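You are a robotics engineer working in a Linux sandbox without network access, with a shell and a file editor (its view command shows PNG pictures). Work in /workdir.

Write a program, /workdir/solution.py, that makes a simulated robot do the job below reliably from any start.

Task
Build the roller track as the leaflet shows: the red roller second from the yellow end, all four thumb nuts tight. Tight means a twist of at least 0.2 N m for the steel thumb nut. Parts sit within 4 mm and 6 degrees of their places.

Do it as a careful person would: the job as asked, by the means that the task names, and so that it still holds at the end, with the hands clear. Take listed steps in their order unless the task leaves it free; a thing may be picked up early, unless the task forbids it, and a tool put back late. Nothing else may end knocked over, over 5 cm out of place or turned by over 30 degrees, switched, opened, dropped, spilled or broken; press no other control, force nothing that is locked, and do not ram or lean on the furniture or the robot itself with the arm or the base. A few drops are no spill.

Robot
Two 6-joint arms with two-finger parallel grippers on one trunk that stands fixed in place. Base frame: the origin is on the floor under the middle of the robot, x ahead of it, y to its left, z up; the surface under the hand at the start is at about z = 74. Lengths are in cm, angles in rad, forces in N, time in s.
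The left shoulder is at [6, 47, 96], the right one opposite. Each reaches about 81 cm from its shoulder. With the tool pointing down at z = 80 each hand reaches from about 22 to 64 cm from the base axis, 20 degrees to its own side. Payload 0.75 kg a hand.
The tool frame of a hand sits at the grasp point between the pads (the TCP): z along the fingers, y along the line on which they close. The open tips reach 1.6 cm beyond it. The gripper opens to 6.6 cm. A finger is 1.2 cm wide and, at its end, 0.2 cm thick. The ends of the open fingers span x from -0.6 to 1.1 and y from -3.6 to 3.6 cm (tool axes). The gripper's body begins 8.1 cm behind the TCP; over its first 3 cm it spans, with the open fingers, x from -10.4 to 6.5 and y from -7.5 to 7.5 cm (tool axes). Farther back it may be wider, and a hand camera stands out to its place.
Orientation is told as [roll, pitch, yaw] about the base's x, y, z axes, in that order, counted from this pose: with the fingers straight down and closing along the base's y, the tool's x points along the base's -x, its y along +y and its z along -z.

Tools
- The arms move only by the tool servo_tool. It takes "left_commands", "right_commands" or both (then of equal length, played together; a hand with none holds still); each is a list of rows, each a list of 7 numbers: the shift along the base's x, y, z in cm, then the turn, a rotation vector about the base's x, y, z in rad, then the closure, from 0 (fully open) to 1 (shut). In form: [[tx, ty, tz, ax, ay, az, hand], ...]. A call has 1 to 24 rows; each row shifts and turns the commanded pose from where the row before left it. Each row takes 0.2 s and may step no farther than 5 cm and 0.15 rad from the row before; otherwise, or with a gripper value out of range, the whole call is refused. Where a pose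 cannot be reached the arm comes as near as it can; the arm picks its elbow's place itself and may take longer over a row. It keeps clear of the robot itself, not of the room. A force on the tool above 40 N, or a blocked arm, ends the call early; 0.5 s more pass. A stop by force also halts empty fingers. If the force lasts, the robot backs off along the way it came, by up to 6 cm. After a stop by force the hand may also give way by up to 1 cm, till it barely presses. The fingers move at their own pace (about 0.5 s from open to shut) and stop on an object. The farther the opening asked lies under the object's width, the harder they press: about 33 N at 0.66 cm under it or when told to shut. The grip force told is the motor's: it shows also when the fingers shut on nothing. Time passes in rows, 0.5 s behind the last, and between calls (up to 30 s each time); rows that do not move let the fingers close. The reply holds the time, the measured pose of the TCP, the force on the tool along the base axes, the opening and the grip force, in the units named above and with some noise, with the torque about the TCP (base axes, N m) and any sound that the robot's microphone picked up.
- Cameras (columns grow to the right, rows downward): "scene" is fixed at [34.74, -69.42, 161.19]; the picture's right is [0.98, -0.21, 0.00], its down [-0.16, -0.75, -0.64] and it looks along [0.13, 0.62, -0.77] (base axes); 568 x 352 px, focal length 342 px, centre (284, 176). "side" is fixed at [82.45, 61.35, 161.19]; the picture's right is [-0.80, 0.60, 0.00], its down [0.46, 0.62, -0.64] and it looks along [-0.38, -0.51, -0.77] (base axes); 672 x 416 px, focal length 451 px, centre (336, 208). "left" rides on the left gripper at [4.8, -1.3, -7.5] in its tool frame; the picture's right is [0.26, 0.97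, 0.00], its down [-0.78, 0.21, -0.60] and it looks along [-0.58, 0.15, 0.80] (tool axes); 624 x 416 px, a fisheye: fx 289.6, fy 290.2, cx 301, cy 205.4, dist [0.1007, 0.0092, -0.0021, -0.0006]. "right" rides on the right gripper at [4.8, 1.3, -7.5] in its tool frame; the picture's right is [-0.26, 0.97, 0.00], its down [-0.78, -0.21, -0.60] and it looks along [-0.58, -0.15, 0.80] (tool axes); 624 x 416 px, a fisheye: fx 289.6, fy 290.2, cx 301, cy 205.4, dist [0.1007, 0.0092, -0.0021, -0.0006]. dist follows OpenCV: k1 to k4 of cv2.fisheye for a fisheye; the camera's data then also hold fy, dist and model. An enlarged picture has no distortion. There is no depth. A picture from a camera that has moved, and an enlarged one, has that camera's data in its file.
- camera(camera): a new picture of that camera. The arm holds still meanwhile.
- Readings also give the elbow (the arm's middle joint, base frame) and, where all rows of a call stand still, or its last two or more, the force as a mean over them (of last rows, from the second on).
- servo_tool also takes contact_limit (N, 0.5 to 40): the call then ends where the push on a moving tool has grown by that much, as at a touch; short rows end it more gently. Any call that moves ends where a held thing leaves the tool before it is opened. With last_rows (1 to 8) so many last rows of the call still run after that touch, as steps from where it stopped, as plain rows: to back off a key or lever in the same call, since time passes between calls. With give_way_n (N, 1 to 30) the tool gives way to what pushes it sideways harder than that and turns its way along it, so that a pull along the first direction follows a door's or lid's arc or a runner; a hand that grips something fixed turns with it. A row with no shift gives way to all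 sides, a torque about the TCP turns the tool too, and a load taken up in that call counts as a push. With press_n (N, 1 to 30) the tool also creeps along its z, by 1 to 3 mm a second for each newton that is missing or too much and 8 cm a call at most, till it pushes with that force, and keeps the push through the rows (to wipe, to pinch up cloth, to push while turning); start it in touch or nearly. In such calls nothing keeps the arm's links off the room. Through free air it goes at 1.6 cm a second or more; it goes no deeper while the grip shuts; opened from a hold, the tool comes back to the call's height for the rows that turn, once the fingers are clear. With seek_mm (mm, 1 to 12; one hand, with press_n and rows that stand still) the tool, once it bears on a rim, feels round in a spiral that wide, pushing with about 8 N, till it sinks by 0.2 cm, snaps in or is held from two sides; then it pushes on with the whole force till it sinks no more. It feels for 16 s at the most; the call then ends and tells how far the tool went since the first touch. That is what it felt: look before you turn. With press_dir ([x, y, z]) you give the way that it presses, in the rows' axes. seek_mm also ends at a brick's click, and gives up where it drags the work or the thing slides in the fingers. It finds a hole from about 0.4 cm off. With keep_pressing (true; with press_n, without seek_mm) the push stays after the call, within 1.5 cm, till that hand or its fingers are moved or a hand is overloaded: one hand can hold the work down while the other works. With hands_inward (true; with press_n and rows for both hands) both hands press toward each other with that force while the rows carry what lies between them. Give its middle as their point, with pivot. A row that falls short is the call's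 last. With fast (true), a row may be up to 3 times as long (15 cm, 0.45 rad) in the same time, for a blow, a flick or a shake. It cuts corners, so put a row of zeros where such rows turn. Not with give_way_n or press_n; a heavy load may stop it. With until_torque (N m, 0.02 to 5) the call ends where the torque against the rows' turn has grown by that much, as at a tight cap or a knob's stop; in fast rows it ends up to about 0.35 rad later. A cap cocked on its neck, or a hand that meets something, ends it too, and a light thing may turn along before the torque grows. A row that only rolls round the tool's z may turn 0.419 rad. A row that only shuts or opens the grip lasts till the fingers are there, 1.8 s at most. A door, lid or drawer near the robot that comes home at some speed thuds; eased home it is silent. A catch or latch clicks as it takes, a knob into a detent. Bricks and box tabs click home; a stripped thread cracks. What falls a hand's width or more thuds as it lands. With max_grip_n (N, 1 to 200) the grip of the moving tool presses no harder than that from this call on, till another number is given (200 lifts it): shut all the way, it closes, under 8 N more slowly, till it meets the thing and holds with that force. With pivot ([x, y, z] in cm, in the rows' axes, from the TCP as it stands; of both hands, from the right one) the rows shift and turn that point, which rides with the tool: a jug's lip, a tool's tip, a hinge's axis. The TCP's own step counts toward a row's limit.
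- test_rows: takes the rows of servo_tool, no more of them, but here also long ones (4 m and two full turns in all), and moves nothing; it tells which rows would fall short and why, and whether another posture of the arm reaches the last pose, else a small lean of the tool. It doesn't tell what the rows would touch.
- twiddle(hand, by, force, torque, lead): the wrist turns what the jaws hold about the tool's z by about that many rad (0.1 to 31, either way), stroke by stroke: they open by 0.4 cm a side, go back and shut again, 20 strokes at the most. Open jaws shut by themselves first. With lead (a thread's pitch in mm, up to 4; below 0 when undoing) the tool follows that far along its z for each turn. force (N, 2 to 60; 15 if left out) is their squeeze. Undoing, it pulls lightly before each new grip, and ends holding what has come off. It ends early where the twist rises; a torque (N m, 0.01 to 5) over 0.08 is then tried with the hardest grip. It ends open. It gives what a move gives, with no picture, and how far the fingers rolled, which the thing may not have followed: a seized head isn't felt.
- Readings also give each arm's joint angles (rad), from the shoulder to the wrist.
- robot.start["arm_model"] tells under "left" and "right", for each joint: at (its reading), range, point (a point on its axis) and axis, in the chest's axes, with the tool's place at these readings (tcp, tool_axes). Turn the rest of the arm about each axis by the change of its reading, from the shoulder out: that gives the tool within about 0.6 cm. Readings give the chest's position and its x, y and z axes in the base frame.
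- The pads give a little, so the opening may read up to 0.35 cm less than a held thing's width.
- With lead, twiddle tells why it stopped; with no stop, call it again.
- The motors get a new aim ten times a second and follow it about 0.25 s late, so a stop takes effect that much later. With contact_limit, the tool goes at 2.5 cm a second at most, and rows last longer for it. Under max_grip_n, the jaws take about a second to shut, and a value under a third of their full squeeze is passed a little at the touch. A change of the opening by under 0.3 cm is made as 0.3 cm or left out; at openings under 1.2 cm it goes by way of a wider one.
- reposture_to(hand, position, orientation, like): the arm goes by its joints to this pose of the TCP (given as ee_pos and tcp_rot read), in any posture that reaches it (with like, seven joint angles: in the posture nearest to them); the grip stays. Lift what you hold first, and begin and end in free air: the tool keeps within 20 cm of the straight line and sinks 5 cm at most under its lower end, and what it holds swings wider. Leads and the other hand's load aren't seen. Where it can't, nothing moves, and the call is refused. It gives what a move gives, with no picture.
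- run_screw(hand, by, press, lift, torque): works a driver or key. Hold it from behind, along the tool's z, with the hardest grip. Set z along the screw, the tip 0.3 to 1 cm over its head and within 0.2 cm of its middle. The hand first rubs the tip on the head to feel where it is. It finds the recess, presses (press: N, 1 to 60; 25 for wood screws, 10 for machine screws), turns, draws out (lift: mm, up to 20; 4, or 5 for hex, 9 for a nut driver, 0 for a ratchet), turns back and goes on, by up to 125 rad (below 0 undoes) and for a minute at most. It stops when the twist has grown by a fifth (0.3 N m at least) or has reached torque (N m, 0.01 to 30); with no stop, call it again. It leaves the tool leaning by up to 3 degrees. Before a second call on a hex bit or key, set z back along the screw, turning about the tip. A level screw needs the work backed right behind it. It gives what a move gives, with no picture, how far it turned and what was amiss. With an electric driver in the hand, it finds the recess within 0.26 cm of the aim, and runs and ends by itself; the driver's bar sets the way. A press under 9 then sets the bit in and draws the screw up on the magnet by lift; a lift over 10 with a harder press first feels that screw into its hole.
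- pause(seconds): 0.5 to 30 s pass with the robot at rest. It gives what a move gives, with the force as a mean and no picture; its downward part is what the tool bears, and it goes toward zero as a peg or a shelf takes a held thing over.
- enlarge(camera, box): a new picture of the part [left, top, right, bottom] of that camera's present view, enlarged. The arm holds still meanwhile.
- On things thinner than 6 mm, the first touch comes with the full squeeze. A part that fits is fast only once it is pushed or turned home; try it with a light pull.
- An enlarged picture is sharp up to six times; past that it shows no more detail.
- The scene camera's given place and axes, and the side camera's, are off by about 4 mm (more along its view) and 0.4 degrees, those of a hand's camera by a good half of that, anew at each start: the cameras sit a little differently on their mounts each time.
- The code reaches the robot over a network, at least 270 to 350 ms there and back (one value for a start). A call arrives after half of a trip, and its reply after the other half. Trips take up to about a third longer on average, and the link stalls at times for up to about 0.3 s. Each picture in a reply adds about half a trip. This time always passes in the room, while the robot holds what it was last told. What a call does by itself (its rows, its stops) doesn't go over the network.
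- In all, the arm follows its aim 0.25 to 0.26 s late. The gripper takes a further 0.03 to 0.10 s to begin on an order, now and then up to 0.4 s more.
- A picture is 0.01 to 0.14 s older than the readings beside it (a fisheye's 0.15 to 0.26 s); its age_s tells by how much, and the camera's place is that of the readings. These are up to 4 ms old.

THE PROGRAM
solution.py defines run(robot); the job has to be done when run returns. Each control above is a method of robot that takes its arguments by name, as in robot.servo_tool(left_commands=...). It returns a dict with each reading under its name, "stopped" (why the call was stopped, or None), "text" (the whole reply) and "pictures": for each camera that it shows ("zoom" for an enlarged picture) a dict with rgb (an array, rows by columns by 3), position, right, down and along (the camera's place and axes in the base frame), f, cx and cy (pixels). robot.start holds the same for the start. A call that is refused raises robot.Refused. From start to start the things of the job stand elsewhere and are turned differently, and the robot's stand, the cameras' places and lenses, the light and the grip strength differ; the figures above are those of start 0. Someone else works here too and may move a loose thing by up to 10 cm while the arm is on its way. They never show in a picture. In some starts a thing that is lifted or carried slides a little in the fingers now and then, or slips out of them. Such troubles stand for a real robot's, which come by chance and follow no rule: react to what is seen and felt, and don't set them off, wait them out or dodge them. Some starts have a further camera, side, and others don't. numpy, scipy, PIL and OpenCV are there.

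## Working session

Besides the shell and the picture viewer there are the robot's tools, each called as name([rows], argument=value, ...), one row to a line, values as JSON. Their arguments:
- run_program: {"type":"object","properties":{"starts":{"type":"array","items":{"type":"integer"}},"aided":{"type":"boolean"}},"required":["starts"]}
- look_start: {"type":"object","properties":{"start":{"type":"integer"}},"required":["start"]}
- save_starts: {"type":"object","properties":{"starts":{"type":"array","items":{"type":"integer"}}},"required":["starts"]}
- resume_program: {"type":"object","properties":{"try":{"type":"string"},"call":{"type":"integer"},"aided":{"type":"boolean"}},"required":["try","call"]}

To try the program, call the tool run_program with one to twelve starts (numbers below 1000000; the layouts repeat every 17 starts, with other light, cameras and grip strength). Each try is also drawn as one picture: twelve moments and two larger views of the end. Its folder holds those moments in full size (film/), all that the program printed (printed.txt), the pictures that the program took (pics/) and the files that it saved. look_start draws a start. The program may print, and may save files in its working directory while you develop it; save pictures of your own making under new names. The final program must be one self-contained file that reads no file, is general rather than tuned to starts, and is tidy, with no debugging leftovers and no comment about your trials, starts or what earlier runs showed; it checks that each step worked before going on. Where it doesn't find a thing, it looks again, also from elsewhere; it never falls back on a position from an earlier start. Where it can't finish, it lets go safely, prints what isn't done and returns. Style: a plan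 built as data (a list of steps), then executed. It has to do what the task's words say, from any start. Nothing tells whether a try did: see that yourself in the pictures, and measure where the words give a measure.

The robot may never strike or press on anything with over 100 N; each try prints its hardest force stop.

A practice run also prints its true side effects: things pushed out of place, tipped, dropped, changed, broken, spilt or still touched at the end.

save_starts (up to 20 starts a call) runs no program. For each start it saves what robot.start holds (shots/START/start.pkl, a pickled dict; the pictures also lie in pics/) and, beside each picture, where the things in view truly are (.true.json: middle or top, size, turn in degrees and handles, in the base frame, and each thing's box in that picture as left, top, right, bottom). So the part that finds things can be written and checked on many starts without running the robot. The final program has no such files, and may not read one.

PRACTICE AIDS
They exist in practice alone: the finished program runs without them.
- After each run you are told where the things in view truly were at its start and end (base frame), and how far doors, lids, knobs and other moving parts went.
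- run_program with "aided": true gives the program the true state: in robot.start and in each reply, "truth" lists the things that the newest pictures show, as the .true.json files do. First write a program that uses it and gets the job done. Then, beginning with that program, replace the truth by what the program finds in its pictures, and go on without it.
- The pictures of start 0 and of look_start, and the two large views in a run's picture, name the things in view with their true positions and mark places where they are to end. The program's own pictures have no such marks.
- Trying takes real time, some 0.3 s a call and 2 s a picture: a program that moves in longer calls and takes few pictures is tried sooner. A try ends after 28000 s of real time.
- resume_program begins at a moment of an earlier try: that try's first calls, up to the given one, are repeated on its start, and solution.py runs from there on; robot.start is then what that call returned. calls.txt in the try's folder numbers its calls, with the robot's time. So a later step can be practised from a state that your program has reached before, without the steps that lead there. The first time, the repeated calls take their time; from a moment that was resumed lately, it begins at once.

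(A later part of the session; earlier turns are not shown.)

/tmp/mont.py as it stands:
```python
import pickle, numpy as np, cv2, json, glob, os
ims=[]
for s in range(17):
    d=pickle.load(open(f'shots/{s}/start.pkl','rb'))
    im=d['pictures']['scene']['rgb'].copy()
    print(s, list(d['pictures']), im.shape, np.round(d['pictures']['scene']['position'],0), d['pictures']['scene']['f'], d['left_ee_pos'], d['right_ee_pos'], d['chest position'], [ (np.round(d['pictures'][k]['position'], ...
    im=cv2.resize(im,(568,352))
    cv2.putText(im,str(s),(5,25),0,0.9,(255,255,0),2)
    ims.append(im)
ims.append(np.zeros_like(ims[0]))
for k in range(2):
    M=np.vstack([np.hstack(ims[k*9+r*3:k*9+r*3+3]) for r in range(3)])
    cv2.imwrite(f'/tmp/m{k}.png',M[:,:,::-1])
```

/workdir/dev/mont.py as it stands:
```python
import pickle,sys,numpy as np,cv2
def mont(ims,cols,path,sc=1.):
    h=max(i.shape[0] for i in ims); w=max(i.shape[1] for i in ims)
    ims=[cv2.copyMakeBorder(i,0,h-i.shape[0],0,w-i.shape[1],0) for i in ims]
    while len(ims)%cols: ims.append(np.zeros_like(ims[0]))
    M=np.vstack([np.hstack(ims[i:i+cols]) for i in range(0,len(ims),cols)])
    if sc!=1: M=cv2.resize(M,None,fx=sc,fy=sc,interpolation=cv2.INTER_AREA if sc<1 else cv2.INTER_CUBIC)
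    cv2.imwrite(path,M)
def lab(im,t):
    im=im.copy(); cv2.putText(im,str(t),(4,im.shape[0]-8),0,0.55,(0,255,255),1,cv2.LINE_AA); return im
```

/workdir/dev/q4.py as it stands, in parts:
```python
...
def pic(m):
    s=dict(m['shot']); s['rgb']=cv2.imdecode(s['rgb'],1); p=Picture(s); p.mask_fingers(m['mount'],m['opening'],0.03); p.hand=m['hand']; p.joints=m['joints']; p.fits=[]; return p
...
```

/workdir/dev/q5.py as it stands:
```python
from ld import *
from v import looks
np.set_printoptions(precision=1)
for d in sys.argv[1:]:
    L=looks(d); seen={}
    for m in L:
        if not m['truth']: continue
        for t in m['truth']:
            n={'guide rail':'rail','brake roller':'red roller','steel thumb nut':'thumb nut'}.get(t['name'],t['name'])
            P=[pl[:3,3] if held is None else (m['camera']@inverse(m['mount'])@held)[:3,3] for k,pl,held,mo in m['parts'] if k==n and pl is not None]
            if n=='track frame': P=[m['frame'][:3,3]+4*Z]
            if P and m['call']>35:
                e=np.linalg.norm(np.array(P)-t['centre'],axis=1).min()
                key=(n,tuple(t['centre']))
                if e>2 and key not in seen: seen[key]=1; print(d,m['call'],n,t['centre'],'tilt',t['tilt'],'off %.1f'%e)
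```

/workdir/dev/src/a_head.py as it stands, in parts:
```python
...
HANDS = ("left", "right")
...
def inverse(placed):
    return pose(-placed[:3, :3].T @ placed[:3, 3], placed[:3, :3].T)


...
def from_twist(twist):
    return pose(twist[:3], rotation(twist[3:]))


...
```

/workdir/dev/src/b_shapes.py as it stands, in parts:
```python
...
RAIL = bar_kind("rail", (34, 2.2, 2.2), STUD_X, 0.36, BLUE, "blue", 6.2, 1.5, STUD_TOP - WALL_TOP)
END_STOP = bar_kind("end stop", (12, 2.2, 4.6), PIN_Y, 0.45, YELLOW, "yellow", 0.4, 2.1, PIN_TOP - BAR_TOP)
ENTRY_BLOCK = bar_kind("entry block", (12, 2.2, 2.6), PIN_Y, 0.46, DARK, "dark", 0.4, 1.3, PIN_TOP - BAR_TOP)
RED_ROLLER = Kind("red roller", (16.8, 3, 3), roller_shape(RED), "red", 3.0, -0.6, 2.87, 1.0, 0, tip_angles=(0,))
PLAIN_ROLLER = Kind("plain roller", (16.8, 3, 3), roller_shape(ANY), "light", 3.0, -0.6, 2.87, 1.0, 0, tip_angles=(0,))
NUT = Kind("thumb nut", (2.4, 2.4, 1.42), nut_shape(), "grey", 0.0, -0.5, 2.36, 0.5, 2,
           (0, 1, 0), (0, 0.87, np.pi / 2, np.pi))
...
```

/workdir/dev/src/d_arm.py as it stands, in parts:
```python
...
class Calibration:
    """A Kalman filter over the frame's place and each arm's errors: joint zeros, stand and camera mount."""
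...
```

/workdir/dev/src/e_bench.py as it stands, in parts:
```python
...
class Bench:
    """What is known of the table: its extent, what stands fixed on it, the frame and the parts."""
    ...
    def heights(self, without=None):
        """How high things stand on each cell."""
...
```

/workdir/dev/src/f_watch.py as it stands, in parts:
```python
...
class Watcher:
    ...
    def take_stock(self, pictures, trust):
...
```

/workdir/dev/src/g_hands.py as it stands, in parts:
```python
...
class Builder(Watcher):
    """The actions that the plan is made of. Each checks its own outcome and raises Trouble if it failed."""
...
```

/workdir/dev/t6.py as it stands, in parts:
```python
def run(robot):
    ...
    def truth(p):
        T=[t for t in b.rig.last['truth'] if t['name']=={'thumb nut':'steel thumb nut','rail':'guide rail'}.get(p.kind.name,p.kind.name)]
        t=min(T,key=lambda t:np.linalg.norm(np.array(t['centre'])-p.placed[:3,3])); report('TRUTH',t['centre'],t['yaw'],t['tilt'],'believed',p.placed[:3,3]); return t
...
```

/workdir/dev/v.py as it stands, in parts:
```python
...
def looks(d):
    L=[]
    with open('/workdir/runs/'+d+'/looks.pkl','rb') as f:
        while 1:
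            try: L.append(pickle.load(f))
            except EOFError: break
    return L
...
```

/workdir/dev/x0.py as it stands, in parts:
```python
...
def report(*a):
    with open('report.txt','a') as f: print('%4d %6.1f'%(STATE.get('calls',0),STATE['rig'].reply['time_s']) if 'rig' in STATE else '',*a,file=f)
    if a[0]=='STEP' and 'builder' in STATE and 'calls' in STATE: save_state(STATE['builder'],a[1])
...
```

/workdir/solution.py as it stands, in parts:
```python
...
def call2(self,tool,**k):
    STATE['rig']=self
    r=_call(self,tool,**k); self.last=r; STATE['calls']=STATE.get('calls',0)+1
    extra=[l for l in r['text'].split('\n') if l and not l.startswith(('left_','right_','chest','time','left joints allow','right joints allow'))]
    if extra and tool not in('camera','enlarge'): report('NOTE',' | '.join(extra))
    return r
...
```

```bash
cd /workdir/dev; sed -i "s/'chest','time','left joints allow'/'chest','time','stops so far','left joints allow'/" x0.py; grep -vE "stops so far: .* N$" ../runs/021_start308/report.txt | grep -E "STEP|TAKE|TROUBLE|NOTE|candidate plain" | cut -c1-170 | head -60
```

```text
 STEP find the frame and the parts
  37   67.3   candidate plain roller 0.98 [55.8 59.5]
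  37   67.3   candidate plain roller 0.98 [ 52.2 -20.8]
  37   67.3   candidate plain roller 0.95 [ 53.  -26.8]
  37   67.3   candidate plain roller 0.95 [ 51.5 -14.8]
  37   67.3   candidate plain roller 0.78 [52.8 41.8]
  37   67.3 STEP find a way for the frame
  37   67.3 STEP lay each rail ready
  37   67.3 TAKE rail left 0.03 [30.9 13.4 75.1] to [40.5 60.  75.1] 
  49   98.5 NOTE heard: thud
  58  107.3 TAKE rail left 0.06 [34.8 11.2 75. ] to [31.5 -4.5 75.1] 
  78  135.5 TAKE rail right 0.04 [32.2 -5.1 75.1] to [ 42.  -39.   75.1] 
 100  171.8 STEP lay each end stop ready
 100  171.8 TAKE end stop left 0.10 [37.5 39.9 76.3] to [33.   0.  76.3] 
 121  205.8 TAKE end stop right 0.02 [33.1 -0.2 76.3] to [ 36.  -25.5  76.3] 
 142  240.6 STEP lay each entry block ready
 142  240.6 STEP lay each thumb nut ready
 142  240.6 TAKE thumb nut left 0.00 [26.4  1.3 74.7] to [39.  45.  74.7] 
 163  276.6 TAKE thumb nut right 0.00 [ 38.2 -14.4  74.7] to [33.   0.  74.7] 
 182  306.8 TAKE thumb nut left 0.00 [33.5  0.7 74.7] to [31.5 33.  74.7] 
 194  331.1 NOTE stopped in row 11 (left hand): the held thing left the tool; the commanded pose is now the measured one
 194  331.1 TROUBLE lay each thumb nut ready a move was stopped: stopped in row 11 (left hand): the held thing left the tool; the commanded pose is now the measured one
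 194  331.1 STEP free the hands
 197  337.6 STEP find the frame and the parts
 224  371.1   candidate plain roller 0.98 [ 52.2 -21. ]
 224  371.1   candidate plain roller 0.95 [ 51.5 -15. ]
 224  371.1   candidate plain roller 0.94 [ 53.  -26.8]
 224  371.1   candidate plain roller 0.80 [52.8 41.8]
 224  371.1   candidate plain roller 0.75 [59.2  0.5]
 224  371.1 STEP find a way for the frame
 224  371.1 STEP lay each rail ready
 224  371.1 STEP lay each end stop ready
 224  371.1 STEP lay each entry block ready
 224  371.1 STEP lay each thumb nut ready
 224  371.1 TAKE thumb nut left 0.00 [34.   6.1 74.7] to [28.5 33.  74.7] 
 243  407.5 STEP lay each red roller ready
 243  407.5 STEP lay each plain roller ready
 243  407.5 TAKE plain roller right 0.01 [ 51.  -14.8  75.8] to [ 36.  -46.5  75.5] 
 263  442.0 TROUBLE lay each plain roller ready the plain roller cannot be brought within reach
 263  442.0 STEP free the hands
 266  449.8 STEP find the frame and the parts
 293  483.6   candidate plain roller 0.99 [ 36.5 -46.5]
 293  483.6   candidate plain roller 0.97 [ 52.2 -20.8]
 293  483.6   candidate plain roller 0.96 [ 53.  -26.8]
 293  483.6   candidate plain roller 0.78 [52.8 42. ]
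 293  483.6   candidate plain roller 0.76 [59.2  0.5]
 293  483.6 STEP find a way for the frame
 293  483.6 STEP lay each rail ready
 293  483.6 STEP lay each end stop ready
 293  483.6 STEP lay each entry block ready
 293  483.6 STEP lay each thumb nut ready
 293  483.6 STEP lay each red roller ready
 293  483.6 STEP lay each plain roller ready
 293  483.6 TROUBLE lay each plain roller ready the plain roller cannot be brought within reach
 293  483.6 STEP free the hands
 293  483.6 STEP find the frame and the parts
 320  527.6   candidate plain roller 0.98 [ 36.5 -46.8]
 320  527.6   candidate plain roller 0.96 [ 52.2 -21. ]
 320  527.6   candidate plain roller 0.95 [ 53.  -26.8]
 320  527.6   candidate plain roller 0.79 [52.8 41.8]
```

```bash
cd /workdir/dev; sed -n '/candidate plain roller 0.98 \[55.8/,/ 58 /p' ../runs/021_start308/report.txt | cut -c1-250 | grep -v "candidate" | tail -22; python - <<'P'
from v import looks
import numpy as np
for m in looks('021_start308'):
    if 36<m['call']<60:
        print(m['call'],[(t['name'],t['centre'],t['yaw']) for t in m['truth'] if t['centre'][1]>45])
        print('    ',[(k,pl[:3,3].round(1),np.degrees(np.arctan2(pl[1,0],pl[0,0])).round()) for k,pl,h,mo in m['parts'] if pl is not None and pl[1,3]>45])
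P
```

```text
  37   67.3   part plain roller q 0.91 n 137 [ -4.9  -0.   -1.2   0.   -1.7 -10.1]
  37   67.3   part plain roller q 0.91 n 137 [-4.6  0.4 -0.9  0.  -2.7 -9.2]
  37   67.3   part plain roller q 0.90 n 134 [-5.4  0.3 -0.4  0.  -2.4 -9.5]
  37   67.3   part plain roller q 0.87 n 138 [ -4.9   3.2  -1.1   0.   -2.1 -29.1]
  37   67.3   part entry block q 1.00 n 114 [ 0.4  1.3  0.4 -0.2  0.1 23.4]
  37   67.3   part thumb nut q 0.93 n 88 [-0.1  3.4 -0.3 -0.   0.1  0. ]
  37   67.3   part thumb nut q 0.92 n 88 [-0.7  2.8 -0.  -0.1  0.2 -0. ]
  37   67.3   part thumb nut q 0.93 n 88 [-0.6  0.  -0.3 -0.5  0.4  0. ]
  37   67.3   part thumb nut q 0.90 n 89 [-0.4  1.8 -0.2  0.2  0.3  0. ]
  37   67.3 STEP find a way for the frame
  37   67.3 STEP lay each rail ready
  37   67.3 TAKE rail left 0.03 [30.9 13.4 75.1] to [40.5 60.  75.1] 
  40   81.0   part rail q 0.96 n 202 [-0.5 -0.2  1.2 -1.2 -8.4 -0.6]
  40   81.0   holes 0.91
  46   88.5    opening 2.16 23.4 [-0.  -0.1  0.3]
  47   88.5   held rail q 0.68 n 65 [ -0.1   0.1   1.2  -1.  -13.5   3.8] [-6.  -0.   1.5]
  47   88.5    carry 32 [80.7 80.7 81.2 83.2 83.2 83.2 83.2 83.2 84.5 86.5 86.5 86.5 86.5 86.5 84.5 83.6 83.6 83.  83.  83.  83.  83.  83.  83.  83.  81.4 81.4 81.4 81.4 81.4 81.2 81.2]
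  49   98.5 NOTE heard: thud
  50   98.5   held rail q 0.75 n 64 [-0.8 -0.3 -0.6 -0.1 67.4  4. ] [-6.  -0.1  1.9]
  52  101.2    lay [0.9 1.4 0.2] [  0.4  18.6   4.3  14.5   2.  -12.1]
  53  102.3    lay [1.  1.5 0. ] [ 0.2 24.8 -8.2  7.6  4.1 -4.4]
  58  107.3   part rail q 0.81 n 216 [ 0.5 -0.6 -0.6 -1.1 -3.2  5.8]
37 [('plain roller', [56.0, 59.5, 75.5], 106.0)]
     []
40 [('plain roller', [56.0, 59.5, 75.5], 106.0)]
     [('plain roller', array([55.4, 59.6, 75.6]), np.float64(17.0))]
47 [('plain roller', [56.0, 59.5, 75.5], 106.0)]
     [('plain roller', array([55.4, 59.6, 75.6]), np.float64(17.0))]
50 [('plain roller', [43.8, 51.1, 1.7], 163.0), ('guide rail', [40.8, 59.9, 76.6], 30.0)]
     [('plain roller', array([55.4, 59.6, 75.6]), np.float64(17.0))]
58 [('guide rail', [41.0, 60.1, 75.1], 30.0)]
     [('plain roller', array([55.4, 59.6, 75.6]), np.float64(17.0)), ('rail', array([40.6, 60.2, 75.2]), np.float64(-150.0))]
```

View /workdir/runs/021_start308/film.png

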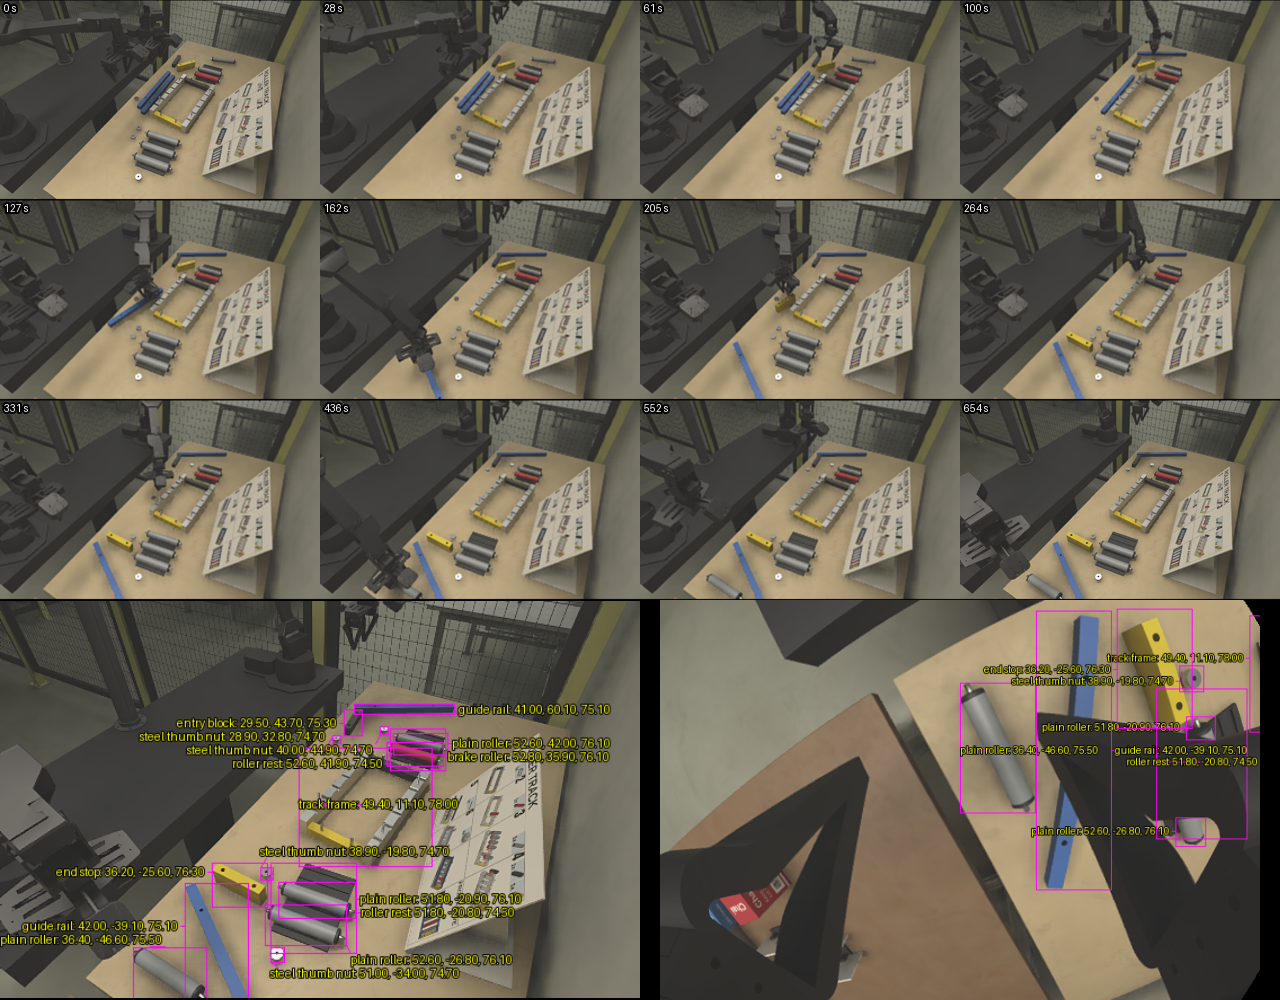

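```bash
cd /workdir/dev; python q5.py $(cd ../runs; ls -d 021_*) 2>&1 | cut -c1-110 | head -70; grep -E "candidate end|part end|TROUBLE|STEP draw" ../runs/021_start310/report.txt | cut -c1-130 | head -50
```

```text
021_start308 50 plain roller [43.8, 51.1, 1.7] tilt 99 off 75.1
021_start308 58 plain roller [43.4, 43.4, 1.5] tilt 14 off 74.8
021_start308 201 thumb nut [34.2, 6.0, 74.7] tilt 0 off 5.4
021_start309 634 thumb nut [50.9, -44.0, 75.3] tilt 90 off 2.7
021_start310 42 rail [40.4, 3.0, 75.1] tilt 0 off 18.7
021_start311 703 thumb nut [33.8, -24.7, 75.3] tilt 90 off 9.3
021_start311 841 thumb nut [35.1, -31.8, 74.7] tilt 0 off 2.9
021_start312 835 thumb nut [30.5, -10.3, 82.3] tilt 0 off 20.4
021_start313 40 plain roller [49.4, 40.6, 76.1] tilt 0 off 20.8
021_start313 1008 thumb nut [34.2, -26.5, 75.3] tilt 90 off 19.8
021_start315 40 rail [27.6, -6.9, 75.1] tilt 0 off 7.5
021_start315 64 rail [34.3, -0.8, 81.1] tilt 38 off 6.6
021_start315 77 rail [28.2, -1.3, 75.1] tilt 0 off 6.5
021_start315 137 rail [43.8, 46.5, 75.1] tilt 0 off 48.3
021_start315 673 plain roller [32.6, 13.2, 79.2] tilt 7 off 2.1
021_start315 673 plain roller [32.6, 8.2, 79.2] tilt 7 off 2.1
021_start315 673 rail [41.4, 1.1, 81.8] tilt 6 off 2.7
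021_start315 673 entry block [32.4, 16.5, 79.3] tilt 6 off 2.3
021_start315 673 thumb nut [23.6, 10.4, 81.8] tilt 6 off 2.1
021_start315 681 track frame [32.8, 1.3, 78.0] tilt 0 off 2.0
021_start315 681 plain roller [31.6, 13.8, 78.2] tilt 4 off 3.0
021_start315 681 plain roller [32.0, 8.8, 78.2] tilt 4 off 2.7
021_start315 681 plain roller [32.7, 3.9, 78.2] tilt 4 off 2.2
021_start315 681 rail [41.3, 2.1, 79.9] tilt 0 off 2.7
021_start315 681 entry block [31.3, 17.0, 78.3] tilt 0 off 3.2
021_start315 681 thumb nut [40.6, 12.0, 82.3] tilt 0 off 12.3
021_start315 681 thumb nut [23.2, 10.5, 81.7] tilt 0 off 2.5
021_start315 713 rail [40.4, 2.6, 80.9] tilt 4 off 2.2
021_start315 713 entry block [30.1, 17.3, 78.4] tilt 4 off 2.2
021_start315 755 rail [39.9, 2.9, 81.3] tilt 6 off 2.4
021_start315 755 thumb nut [21.3, 10.5, 81.1] tilt 6 off 2.0
021_start315 797 rail [40.0, 2.8, 81.3] tilt 6 off 2.2
021_start316 269 plain roller [55.0, -31.4, 76.1] tilt 22 off 4.4
021_start316 887 thumb nut [30.0, -50.2, 74.7] tilt 180 off 3.5
021_start316 1157 entry block [33.6, 13.1, 78.3] tilt 0 off 57.5
021_start317 55 rail [32.8, 5.3, 75.1] tilt 0 off 2.7
021_start317 80 rail [33.0, 10.8, 75.1] tilt 0 off 5.2
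021_start317 103 rail [33.8, 9.2, 77.9] tilt 5 off 5.1
021_start317 116 rail [33.1, 10.6, 75.1] tilt 0 off 5.2
021_start317 235 thumb nut [44.5, -13.4, 74.7] tilt 0 off 3.3
021_start317 856 thumb nut [34.4, -26.4, 74.7] tilt 0 off 2.9
021_start317 969 thumb nut [44.5, -31.7, 74.7] tilt 180 off 5.0
021_start318 544 thumb nut [33.8, 27.0, 74.7] tilt 180 off 2.7
  37   68.4   candidate end stop 0.79 [39.8 38.5]
  37   68.4   part end stop q 0.85 n 142 [ 0.2 -3.4 -0.1 -1.6  0.8  5.4]
  37   68.4 TROUBLE find a way for the frame there is no room to draw the frame nearer
  65  111.6   candidate end stop 0.81 [39.8 38.5]
  65  111.6   part end stop q 0.81 n 142 [ 0.  -3.7 -0.3 -1.2  0.4  5.5]
  65  111.6 TROUBLE find a way for the frame there is no room to draw the frame nearer
  92  153.3   candidate end stop 0.81 [39.8 38.5]
  92  153.3   part end stop q 0.83 n 142 [-0.2 -3.1 -0.2 -0.4  0.1  2.8]
 134  232.2   part end stop q 0.76 n 127 [ 0.4 -0.8  0.2 -1.5 -0.9 -0. ]
 152  258.5   part end stop q 0.74 n 125 [ 0.1  0.2 -0.3 -0.8 -3.4 -1.1]
 155  269.0   part end stop q 1.00 n 102 [ 0.8  1.6  0.8 -0.4  3.7  2.9]
 174  294.6   part end stop q 1.00 n 102 [-0.3 -0.4 -0.2 -0.4  2.2 -1.3]
 254  426.4 STEP draw the frame nearer
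 281  462.2   candidate end stop 0.40 [ 47.  -23.8]
 281  462.2   part end stop q 0.77 n 142 [  2.8 -22.   -0.   -2.3  -0.1  -4.6]
 281  462.2   candidate end stop 0.33 [ 48.2 -25.8]
 281  462.2   part end stop q 0.77 n 142 [ 1.9  1.6 -0.3 -2.7  0.1 81.8]
 281  462.2   candidate end stop 0.12 [ 44.5 -23. ]
 281  462.2   part end stop q 0.09 n 153 [-0.1 -5.2  0.1  0.   0.2 29.5]
 281  462.2   candidate end stop 0.12 [ 41.5 -24.5]
 281  462.2   part end stop q 0.06 n 153 [-1.4  0.2  0.1 -0.2  0.   5.2]
 281  462.2   candidate end stop 0.10 [ 42.5 -23. ]
 281  462.2   part end stop q 0.09 n 153 [-2.5  0.5  0.1 -0.3 -0.   3.9]
 281  462.2   candidate end stop 0.07 [51.8 -6.8]
 281  462.2   part end stop q 0.01 n 142 [-0.   2.6 -0.1 -0.2  0.   4.5]
 281  462.2   candidate end stop 0.07 [58.5 -6.5]
 281  462.2   part end stop q 0.04 n 139 [-1.1  1.3 -0.  -0.  -0.   7.8]
 281  462.2   candidate end stop 0.07 [ 49.2 -20. ]
 281  462.2   part end stop q 0.12 n 153 [-3.   3.1  0.  -0.2 -0.2  4.4]
 281  462.2   candidate end stop 0.06 [54.2 -6.5]
 281  462.2   part end stop q 0.04 n 138 [-1.1  1.3 -0.1 -0.  -0.   2. ]
 281  462.2   part end stop q 0.30 n 152 [ -8.7 -12.3  -0.5   0.8  -0.3  -1.4]
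 306  501.7   candidate end stop 0.46 [ 47. -24.]
 306  501.7   part end stop q 0.77 n 142 [  3.6 -19.3  -0.2  -3.7   0.2  -3.4]
 306  501.7   candidate end stop 0.31 [ 48.  -25.8]
 306  501.7   part end stop q 0.77 n 142 [ 3.6  1.1 -0.4 -3.9  0.8 82.7]
 306  501.7   candidate end stop 0.11 [ 41.5 -24.5]
 306  501.7   part end stop q 0.13 n 153 [-4.  -1.5  0.1  0.1 -0.2 14.7]
 306  501.7   candidate end stop 0.10 [ 45. -23.]
 306  501.7   part end stop q 0.13 n 153 [-3.4 -8.1  0.2  0.6 -0.1 25. ]
 306  501.7   candidate end stop 0.09 [ 43.  -23.5]
 306  501.7   part end stop q 0.14 n 153 [ 2.8 -4.8  0.   0.1  0.  25.3]
 306  501.7   candidate end stop 0.06 [ 50.  -20.2]
 306  501.7   part end stop q 0.05 n 142 [ 1.6 -6.   0.1  0.4  0.2 27.8]
 306  501.7   candidate end stop 0.06 [51.2 -6.8]
 306  501.7   part end stop q 0.01 n 141 [-0.  -0.4  0.   0.  -0.  -1. ]
 306  501.7   candidate end stop 0.06 [58.5 -6.5]
 306  501.7   part end stop q 0.06 n 139 [-1.   1.5 -0.  -0.1 -0.2  2.8]
 306  501.7   candidate end stop 0.06 [ 47.8 -21.5]
 306  501.7   part end stop q 0.07 n 153 [-1.   2.4  0.1 -0.2  0.1 -7.1]
```

```bash
cd /workdir/dev; cat o5.py | head -40; python - <<'P'
from v import looks
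print([m['call'] for m in looks('021_start310') if 254<m['call']<282])
P
```

```text
from o3 import *
import ld
LOGS=[]
ld.report=lambda *a:LOGS.append(' '.join(map(str,a)))
def stock(s):
    L,st=LOG(s); r=R(); r.start=st; w=Watcher(r); t0=time.time()
    P=[mkpic(w,l) for l in L if l['tag'].startswith('survey') or l['tag'] in('frame0',)]
    w.find_frame(P); t1=time.time()
    for l in L:
        if l['tag'] in('frame3','frame6'): w.see_frame(mkpic(w,l))
    w.take_stock(P); t2=time.time()
    return w,st,(t1-t0,t2-t1)
def show(w):
    H=np.maximum(w.bench.heights(),w.bench.ground); im=cv2.applyColorMap((np.clip((H-74)/8,0,1)**.5*255).astype(np.uint8),2); im[w.bench.table==0]//=3
    im[w.bench.lane>0]=im[w.bench.lane>0]//2+100
    return im[::-1,::-1].copy()
if __name__=='__main__':
  ims=[]
  for s in range(101,113):
    LOGS.clear(); w,st,tt=stock(s); T=[t for t in st['truth'] if t['name'] in NAMES]; err=[]
    for p in w.bench.parts:
        c=[t['centre'] for t in T if NAMES[t['name']] is p.kind]
        err.append(np.nan if p.placed is None or not c else np.linalg.norm(np.array(c)-p.placed[:3,3],axis=1).min())
    print(s,np.array(tt).round(1),np.array(err).round(1),[l.split()[2] for l in LOGS if 'guess' in l])
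    print('     ',' '.join(l.split()[-4 if '[ ' not in l else -5][:4] if 0 else (l.split('[')[0].split()[-1] if 'candidate' in l else '('+l.split(' q ')[1][:4]+')') for l in LOGS if 'candidate' in l or ' part ' in l))
    try: w.bench.plan_drag()
    except Trouble as e: print(e)
    ims.append(lab(show(w),s)); pickle.dump((w.calibration,w.bench.table,w.bench.ground,[p.placed for p in w.bench.parts]),open(f'/tmp/b{s}.pkl','wb'))
  mont(ims,3,'/tmp/v.png',0.85)
[258, 260, 262, 264, 266, 268, 271, 273, 275, 277, 279, 281]
```

```bash
cd /workdir/dev; nproc; free -g | head -2; cat > sv.py <<'P'
# offline replay of the surveys in logged runs
from q4 import *
import ld,re,zlib
LOGS=[]
ld.report=lambda *a:LOGS.append(' '.join(map(str,a)))
NAMES={'guide rail':RAIL,'end stop':END_STOP,'entry block':ENTRY_BLOCK,'brake roller':RED_ROLLER,'plain roller':PLAIN_ROLLER,'steel thumb nut':NUT}
def stocks(run):
    "call numbers at which take_stock ran"
    out=[]
    for l in open('/workdir/runs/'+run+'/report.txt'):
        if '  candidate' in l:
            c=int(l.split()[0])
            if c not in out: out.append(c)
    return out
def mkw(run,m,L):
    w=Builder.__new__(Builder); c=Calibration.__new__(Calibration); c.state,c.covariance=[a.copy() for a in m['cal']]
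    c.nominal_mount={}
    for h in HANDS:
        k=next(x for x in L if x['hand']==h); c.nominal_mount[h]=k['mount']@inverse(from_twist(k['cal'][0][c.ARM[h]][12:]))
    w.calibration=c; w.bench=Bench(c); w.calibrated=True
    for p,(n,pl,held,mo) in zip(w.bench.parts,m['parts']): p.placed,p.mounted,p.held=pl,mo,held; p.tight=mo and p.kind is NUT and pl[2,3]<82
    return w
def replay(run,call,L=None,trust=.88):
    L=L or looks(run); i=max(j for j,m in enumerate(L) if m['call']<=call)
    S=[m for m in L[:i+1] if (m['camera']@inverse(m['mount']))[2,3]>92.5][-12:]
    w=mkw(run,L[min(i+1,len(L)-1)],L); P=[pic(m) for m in S]; LOGS.clear(); w.take_stock(P,trust)
    T={}
    for m in S:
        for t in m['truth'] or []: T[t['name'],tuple(np.round(t['centre'],0))]=t
    return w,P,list(T.values())
def show(w):
    H=np.maximum(w.bench.heights(),w.bench.ground); im=cv2.applyColorMap((np.clip((H-74)/8,0,1)**.5*255).astype(np.uint8),2); im[w.bench.table==0]//=3
    im[w.bench.lane>0]=im[w.bench.lane>0]//2+100
    return im[::-1,::-1].copy()
def one(run):
    L=looks(run); out=[]
    for c in stocks(run)[:7]:
        w,P,T=replay(run,c,L); bad=[]
        for p in w.bench.parts:
            if p.mounted: continue
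            cs=[t['centre'] for t in T if NAMES.get(t['name']) is p.kind]
            e=np.nan if p.placed is None or not cs else np.linalg.norm(np.array(cs)-p.placed[:3,3],axis=1).min()
            if not e<1.0: bad.append((p.kind.name,round(float(e),1),None if p.placed is None else p.placed[:3,3].round(1)))
        low=[]
        for a,b in zip(LOGS,LOGS[1:]):
            if 'candidate' in a:
                s=float(a.split('[')[0].split()[-1]); q=float(b.split(' q ')[1][:4])
                if (s<0.7 and q>0.45) or (s>0.55 and q<0.65): low.append('%s %.2f/%.2f'%(a.split()[1],s,q))
        out.append(f'{run} {c} {bad} {low}')
    return out
if __name__=='__main__':
    from multiprocessing import Pool
    with Pool(4) as p:
        for o in p.imap(one,sys.argv[1:]): print('\n'.join(o))
P
time python sv.py $(cd ../runs; ls -d 021_*) 2>&1 | cut -c4-260
```

```text
2
               total        used        free      shared  buff/cache   available
Mem:               3           0           2           0           1           3
_start307 37 [] []
_start307 227 [] ['end 0.49/1.00']
_start307 280 [] ['end 0.49/1.00']
_start307 331 [] ['end 0.49/1.00']
_start307 424 [] ['end 0.48/1.00']
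_start307 469 [('plain roller', 21.9, array([51.1,  7.1, 75.9]))] ['end 0.63/0.55', 'end 0.48/1.00', 'plain 0.83/0.51']
_start307 834 [] []
_start308 37 [] ['plain 0.98/0.61']
_start308 224 [('plain roller', 17.3, array([59. ,  0.5, 75.8]))] ['end 0.54/1.00', 'plain 0.75/0.61']
_start308 293 [('plain roller', 22.6, array([59. ,  0.5, 75.8]))] ['end 0.54/1.00', 'plain 0.76/0.61']
_start308 320 [('plain roller', 22.6, array([58.9,  0.5, 75.8]))] ['end 0.54/1.00']
_start308 347 [('plain roller', 22.6, array([59. ,  0.5, 75.8]))] ['end 0.53/1.00', 'plain 0.73/0.63']
_start308 374 [('plain roller', nan, None)] ['end 0.53/1.00', 'plain 0.74/0.00', 'plain 0.69/0.00', 'plain 0.52/0.49', 'plain 0.48/0.46']
_start308 399 [('plain roller', 22.5, array([69.7, -7.4, 76.2]))] ['plain 0.86/0.50']
_start309 37 [] ['plain 0.99/0.55']
_start309 202 [] ['plain 0.98/0.51']
_start309 269 [] ['plain 0.98/0.52']
_start309 408 [] []
_start309 657 [('thumb nut', 1.1, array([ 51.8, -43.6,  74.7]))] ['thumb 0.78/0.53']
_start310 37 [('rail', 22.1, array([60.2, 11.8, 79.8]))] ['rail 0.58/0.61']
_start310 65 [('rail', 22.1, array([60.1, 11.8, 79.8]))] ['rail 0.57/0.60']
_start310 92 [] ['rail 0.60/0.68']
_start310 281 [('end stop', nan, None)] ['rail 0.55/0.98', 'end 0.40/0.77', 'end 0.33/0.77', 'thumb 1.00/0.55']
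_start310 306 [] ['rail 0.56/0.98', 'rail 0.56/0.96', 'end 0.51/0.77']
_start310 333 [('end stop', nan, None)] ['rail 0.53/0.98', 'end 0.38/0.75', 'end 0.34/0.75']
_start310 358 [] ['rail 0.56/0.97', 'rail 0.47/0.96', 'end 0.52/0.77', 'entry 0.68/0.78']
_start311 37 [] ['end 0.66/0.99']
_start311 237 [] []
_start311 726 [('thumb nut', 1.1, array([ 33.9, -23.8,  74.7]))] []
_start311 864 [] []
_start311 1000 [] []
_start312 37 [('plain roller', 1.2, array([47.4, 42.8, 75.5]))] []
_start312 228 [('plain roller', 1.1, array([54.7, 26.6, 75.7])), ('plain roller', 1.2, array([47.4, 42.8, 75.6])), ('rail', 1.0, array([46.6, 51.1, 75.1]))] ['end 0.64/0.98']
_start312 275 [('plain roller', 1.0, array([54.7, 26.5, 75.7])), ('plain roller', 1.1, array([47.5, 42.7, 75.5])), ('rail', 1.1, array([46.6, 51.2, 75.1]))] ['end 0.65/0.95']
_start312 809 [] []
_start312 858 [] ['thumb 0.58/0.27', 'thumb 0.57/0.23', 'thumb 0.57/0.16', 'thumb 0.56/0.25', 'thumb 0.56/0.24', 'thumb 0.56/0.45']
_start312 896 [] ['thumb 0.56/0.26', 'thumb 0.56/0.41', 'thumb 0.56/0.24', 'thumb 0.56/0.26']
_start312 934 [] ['thumb 0.57/0.31', 'thumb 0.57/0.25', 'thumb 0.56/0.22', 'thumb 0.56/0.24', 'thumb 0.56/0.29', 'thumb 0.55/0.50']
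_start313 37 [('plain roller', 19.1, array([65. ,  1.7, 76.3]))] []
_start313 211 [] ['end 0.58/1.00', 'plain 0.97/0.63']
_start313 238 [('plain roller', 23.4, array([44.8,  2.8, 75.9]))] ['end 0.58/1.00', 'plain 0.97/0.52', 'plain 0.84/0.60']
_start313 525 [] []
_start313 629 [] []
_start313 1006 [('thumb nut', nan, None)] ['thumb 0.73/0.40', 'thumb 0.60/0.23', 'thumb 0.59/0.25', 'thumb 0.58/0.27', 'thumb 0.56/0.46']
_start313 1031 [('thumb nut', nan, None)] ['thumb 0.70/0.41', 'thumb 0.61/0.45', 'thumb 0.59/0.26', 'thumb 0.57/0.21']
_start314 37 [] ['end 0.60/1.00']
_start314 221 [] ['end 0.70/0.56', 'end 0.65/0.96']
_start314 666 [('thumb nut', 1.7, array([36.1, 30.7, 74.7]))] []
_start314 715 [] []
_start314 769 [] []
_start314 802 [] []
_start314 835 [] []
_start315 37 [('red roller', 1.1, array([53.5, 26.4, 75.8])), ('plain roller', 1.0, array([ 57.9, -31.4,  76. ])), ('plain roller', 1.1, array([51.3, 32. , 76. ])), ('plain roller', 1.2, array([49.4, 37.6, 76. ]))] []
_start315 100 [('red roller', 1.2, array([53.6, 26.4, 75.8])), ('plain roller', 1.0, array([ 58.2, -31.3,  75.8])), ('plain roller', 1.2, array([ 57.5, -25.6,  75.8])), ('plain roller', 1.2, array([51.5, 32.1, 75.9])), ('plain roller', 1.2, array([49.4, 37.
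_start315 160 [('red roller', 1.2, array([53.6, 26.4, 75.9])), ('plain roller', 1.0, array([ 58.4, -37.4,  75.9])), ('plain roller', 1.1, array([ 57.5, -25.5,  75.9])), ('plain roller', 1.2, array([51.5, 32.1, 75.9])), ('plain roller', 1.2, array([49.5, 37.
_start315 302 [('red roller', 1.2, array([53.6, 26.3, 75.8])), ('plain roller', 1.0, array([ 58.4, -37.4,  75.9])), ('plain roller', 1.1, array([ 57.4, -25.5,  75.8])), ('plain roller', 1.2, array([51.5, 32. , 75.9])), ('plain roller', 1.3, array([49.6, 37.
_start315 704 [] ['thumb 0.68/0.16', 'thumb 0.67/0.38', 'thumb 0.59/0.18', 'thumb 0.59/0.37', 'thumb 0.59/0.29', 'thumb 0.58/0.36', 'thumb 0.56/0.34', 'thumb 0.56/0.39']
_start315 744 [('thumb nut', 1.1, array([40.6, 11.8, 82.3]))] ['thumb 0.65/0.38', 'thumb 0.59/0.20', 'thumb 0.58/0.11', 'thumb 0.57/0.22', 'thumb 0.57/0.36', 'thumb 0.57/0.34', 'thumb 0.56/0.27', 'thumb 0.56/0.28', 'thumb 0.56/0.15']
_start315 786 [] ['thumb 0.62/0.40', 'thumb 0.60/0.38', 'thumb 0.59/0.33', 'thumb 0.58/0.17', 'thumb 0.56/0.34']
_start316 37 [] []
_start316 180 [] ['plain 0.85/0.29']
_start316 292 [] ['plain 0.80/0.58']
_start316 569 [] []
_start316 910 [] []
_start316 1130 [('entry block', nan, None)] ['entry 0.57/0.34', 'entry 0.56/0.26']
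_start316 1155 [('entry block', nan, None)] ['entry 0.59/0.40']
_start317 37 [] []
_start317 78 [] []
_start317 139 [] []
_start317 258 [('plain roller', 1.1, array([ 60.4, -31.8,  75.9]))] ['end 0.63/1.00']
_start317 358 [('plain roller', 1.0, array([ 60.3, -31.9,  75.9])), ('end stop', 25.3, array([58.8, -9.1, 76.4]))] ['end 0.69/0.63', 'plain 0.97/0.64']
_start317 879 [] []
_start317 918 [] []
_start318 37 [] ['end 0.64/1.00', 'plain 0.83/0.64']
_start318 219 [('end stop', 15.1, array([ 48.4, -15.1,  76.3]))] ['plain 0.88/0.62', 'plain 0.84/0.64']
_start318 567 [] []
_start318 824 [] []
_start318 1057 [] []
_start318 1290 [] []
_start318 1530 [] []
real	3m23.134s
user	6m27.585s
sys	0m5.818s
```

```bash
cd /workdir/runs; F='stops so far: [0-9], the hardest at [0-9]+ N$|candidate|  frame '; grep -vE "$F" 021_start315/report.txt | awk '$1>=38 && $1<=135' | grep -vE "part (plain|red|thumb|end|entry)" | cut -c1-200; echo; grep -vE "$F" 021_start317/report.txt | awk '$1>=38 && $1<=113' | grep -vE "part (plain|red|thumb|end|entry)" | cut -c1-200; echo;  grep -vE "$F" 021_start313/report.txt | awk '$1>=485 && $1<=500' | cut -c1-200
```

```text
  40   80.4   part rail q 0.66 n 200 [  5.5  19.2   0.5  -0.4  -2.5 -15.2]
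  40   80.4   holes 0.16
  49  106.1   examine rail ['0.49', '0.68']
  49  106.1 TURN rail right 1.19 [27.9 -6.4 76.5] [ 0.  0. -1.] [26.7 -6.3 76.3] [ 0.8 -0.1 -0.5]
  58  121.7    opening 2.14 28.1 [ 0.4  0.2 -1.3]
  58  121.7    carry 14 [78.3 78.3 80.2 80.2 80.2 80.1 79.9 79.7 79.6 79.4 79.2 79.  78.3 78.3]
  59  124.9 NOTE right hand out of reach, approached as far as the arm can: row 12 (row 12: the arm would meet the robot's body; short by 1.7 cm and 0.087 rad)
  60  125.9 NOTE right hand out of reach, approached as far as the arm can: row 1 (row 1: the arm would meet the robot's body; short by 0.8 cm and 0.052 rad)
  61  127.4 NOTE right hand out of reach, approached as far as the arm can: row 3 (row 3: the arm would meet the robot's body; short by 0.4 cm and 0.035 rad)
  61  127.4    lay [31.  55.5 36.8] [ 139.4  101.9  219.7 -333.1  169.7  478.9]
  62  131.2    lay [30.8 55.8 35. ] [ 140.6  101.   227.4 -347.8  163.8  495.9]
  62  131.2 TROUBLE lay each rail ready something is in the way of the rail
  62  131.2 STEP free the hands
  62  131.2    carry 11 [78.8 79.1 79.4 79.6 79.7 79.9 80.  80.  80.  78.4 78.3]
  63  133.2 NOTE right hand out of reach, approached as far as the arm can: row 6 (row 6: joint 2 at its end (1 is at the shoulder); short by 0.8 cm and 0.052 rad)
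  64  133.2   held rail q 0.87 n 30 [ -0.    0.1   0.3   0.  -13.8   3.6] [-6.  -0.   1.3]
  65  136.3 NOTE right hand out of reach, approached as far as the arm can: row 8 (row 8: the arm would meet the robot's body; short by 1.8 cm and 0.052 rad)
  67  143.3    lay [-1.5 16.7 -1. ] [  -9.7  -45.9  113.7  -30.  -106.2 -121.3]
  68  144.9    lay [-1.1 26.6 -1.4] [ -17.   -75.9  137.7  -41.9  -83.1 -117.2]
  70  147.0 NOTE stops so far: 1, the hardest at 40 N | stopped in row 1 (right hand): the force on the tool passed its limit at 40 N (the readings are from after the stop); the commanded pose is now 
  70  147.0 TROUBLE free the hands a move was stopped: stopped in row 1 (right hand): the force on the tool passed its limit at 40 N (the readings are from after the stop); the commanded pose is now t
  70  147.0 STEP free the hands
  73  154.4 STEP find the frame and the parts
 100  187.6   part rail q 0.99 n 283 [-0.5 -0.2  0.3  2.  -2.1 -4.8]
 100  187.6   part rail q 0.97 n 235 [-1.3  0.1 -0.6  6.3 -2.3  6.6]
 100  187.6 STEP find a way for the frame
 100  187.6 STEP lay each rail ready
 100  187.6 TAKE rail right 0.00 [28.7 -1.6 75. ] to [ 49.5 -46.5  75.1] 
 102  199.4   part rail q 0.72 n 228 [ 0.8  0.9  1.2 -1.1 -1.4  4.4]
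 102  199.4   holes 0.88
 106  204.8    opening 2.14 28.1 [-0.1 -0.1 -0.9]
 107  204.8   held rail q 0.73 n 52 [-0.1  0.2  0.2  0.5  0.4 -0.4] [-6.   0.   1.4]
 107  204.8    carry 28 [80.5 80.5 80.5 81.  83.  83.  84.4 86.4 86.4 86.4 86.4 86.3 84.3 83.5 83.5 83.4 83.4 83.4 81.6 81.6 81.7 81.7 81.7 81.7 81.7 81.7 79.7 78.3]
 110  213.5   held rail q 0.77 n 52 [ 0.   0.   0.1  1.4 -1.8 -0.7] [-6.   0.   1.4]
 112  216.3    lay [ 2.1 -0.4 -0.8] [ 3.3 11.7 -0.3  1.2 -3.6  9.5]
 113  217.3    lay [ 3.4 -0.3 -0.8] [ 2.  16.6 12.7  4.9 -4.2  2.4]
 118  222.6   part rail q 0.86 n 210 [-0.5 -0.1 -0.8 -1.3  0.8  0.8]
 118  222.6 TAKE rail left 0.02 [37.  -1.3 75.1] to [45.  46.5 75.1] 
 121  231.3   part rail q 0.96 n 200 [ 0.2  0.2  0.9  0.   0.1 -4.6]
 121  231.3   holes 0.91
 127  238.8    opening 2.14 28.6 [-0.7  0.2  1.3]
 128  238.8   held rail q 0.92 n 118 [ 0.3 -0.2  0.2  0.8 -1.2 -4. ] [-6.  -0.   1.6]
 128  238.8    carry 31 [83.3 84.6 86.6 86.6 86.6 86.6 86.6 86.6 86.6 86.6 86.6 86.6 86.6 84.6 83.7 83.7 83.7 83.7 83.1 83.1 82.  82.  82.  82.  82.  82.  82.  82.  82.  81.5 79.5]
 130  248.9 NOTE stops so far: 1, the hardest at 40 N | stopped in row 13 (left hand): the held thing left the tool; the commanded pose is now the measured one
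 130  248.9 TROUBLE lay each rail ready a move was stopped: stopped in row 13 (left hand): the held thing left the tool; the commanded pose is now the measured one
 130  248.9 STEP free the hands
 133  254.2 STEP find the frame and the parts

  40   83.5   part rail q 0.97 n 200 [ 0.6 -0.5  0.1  0.3  0.1 -2.2]
  40   83.5   holes 0.88
  46   91.0    opening 2.15 32.7 [0.8 2.  1.7]
  47   91.0   held rail q 0.81 n 63 [ 0.4 -0.1  0.6 -1.9 -1.1 -3.7] [-5.8  0.   1.7]
  47   91.0    carry 38 [78.6 78.6 78.8 80.8 80.8 80.8 80.8 80.8 80.8 80.8 80.8 80.8 80.8 81.4 83.4 83.4 83.4 83.4 83.4 83.4 83.4 83.4 81.4 80.  81.9 81.9 82.2 82.2 82.2 82.2 82.2 82.2 82.2 82.2 82.2 
  48   94.3 NOTE stopped in row 7 (right hand): the held thing left the tool; the commanded pose is now the measured one
  48   94.3 TROUBLE lay each rail ready a move was stopped: stopped in row 7 (right hand): the held thing left the tool; the commanded pose is now the measured one
  48   94.3 STEP free the hands
  51  100.8 STEP find the frame and the parts
  78  134.8   part rail q 0.99 n 283 [ 0.6 -1.3  0.3  0.  -0.9  0.9]
  78  134.8   part rail q 1.00 n 240 [  1.3   0.4   0.2  -0.1  -0.8 -11. ]
  78  134.8 STEP find a way for the frame
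  78  134.8 STEP lay each rail ready
  78  134.8 TAKE rail right 0.03 [32.7  5.6 75.1] to [ 52.5 -40.5  75.1] 
  80  148.2   part rail q 0.75 n 236 [-0.  -6.6 -0.6  0.3  2.9 -1.9]
  80  148.2   holes 0.00
  89  174.1   examine rail ['0.35', '0.73']
  89  174.1 TURN rail right 1.19 [33.8 -0.3 76.5] [ 0.  0. -1.] [32.6 -0.4 76.3] [ 0.8  0.1 -0.5]
  97  188.4    opening 2.15 33.1 [ 0.  -0.2 -0.7]
  97  188.4    carry 14 [80.5 80.5 80.5 80.7 80.7 80.7 80.7 80.7 80.7 80.7 80.6 80.5 80.4 78.5]
  98  192.9 NOTE right hand out of reach, approached as far as the arm can: row 18 (row 18: the arm would meet the robot's body; short by 0.4 cm and 0.017 rad)
  99  193.9 NOTE right hand out of reach, approached as far as the arm can: row 1 (row 1: the arm would meet the robot's body; short by 1.6 cm and 0.017 rad)
 100  195.2 NOTE right hand out of reach, approached as far as the arm can: row 2 (row 2: the arm would meet the robot's body; short by 0.6 cm and 0.0 rad)
 100  195.2    lay [ 0.2 -1.6 21.1] [  5.1  75.3 -29.5 -38.9  -5.6  69.9]
 101  197.0    lay [-0.6 -4.9 19.5] [  4.8  82.6 -41.8 -43.5  -7.1  75.5]
 101  197.0 TROUBLE lay each rail ready something is in the way of the rail
 101  197.0 STEP free the hands
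 101  197.0    carry 14 [78.7 79.  80.4 80.6 80.7 80.7 80.7 80.7 80.7 80.7 80.6 80.5 80.5 80.5]
 103  201.1   held rail q 0.92 n 39 [-0.  -0.  -0.1 -1.3  3.1  0.5] [-6.  -0.   1.4]
 105  204.7    lay [-0.4 -2.4  0.1] [  4.1  24.2 -22.6   1.2   2.2  -4.3]
 106  205.7    lay [-0.3 -2.2  0.1] [  4.1  27.1 -20.9  -4.8   5.6  -3. ]
 112  216.1 STEP find the frame and the parts
 80.5 80.5 78.5]

 485  816.1    insert rail -0.2 None 1.18 [1.  1.3] [ 9.7 22.2 17.1  6.1 11.  -8.6]
 485  816.1    carry 5 [86.4 86.4 86.4 86.3 86.3]
 486  818.5 NOTE stops so far: 1, the hardest at 40 N | stopped in row 6 (right hand): the force on the tool passed its limit at 40 N (the readings are from after the stop); the commanded pose is now 
 486  818.5 TROUBLE mount rail 1 a move was stopped: stopped in row 6 (right hand): the force on the tool passed its limit at 40 N (the readings are from after the stop); the commanded pose is now the
 486  818.5 STEP free the hands
 486  818.5    carry 27 [86.7 86.7 86.7 86.2 85.6 86.6 86.6 86.6 86.6 86.3 86.3 86.3 86.3 85.6 83.6 82.9 80.9 79.  79.  79.5 79.5 79.5 79.5 79.5 79.5 78.8 78.1]
 489  826.6   held rail q 0.74 n 57 [  3.6  -0.8  -2.4   1.  -73.1  23.4] [-5.8 -0.2  0.5]
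 491  829.5    lay [ 0.2 -0.7 -2. ] [ 1.7 10.  -2.7 -8.5 -6.8  2.1]
 492  830.6    lay [ 0.9 -0.6 -2.4] [  5.8  12.5  12.1  -8.6 -11.1   8.3]
 498  840.0 STEP find the frame and the parts
```

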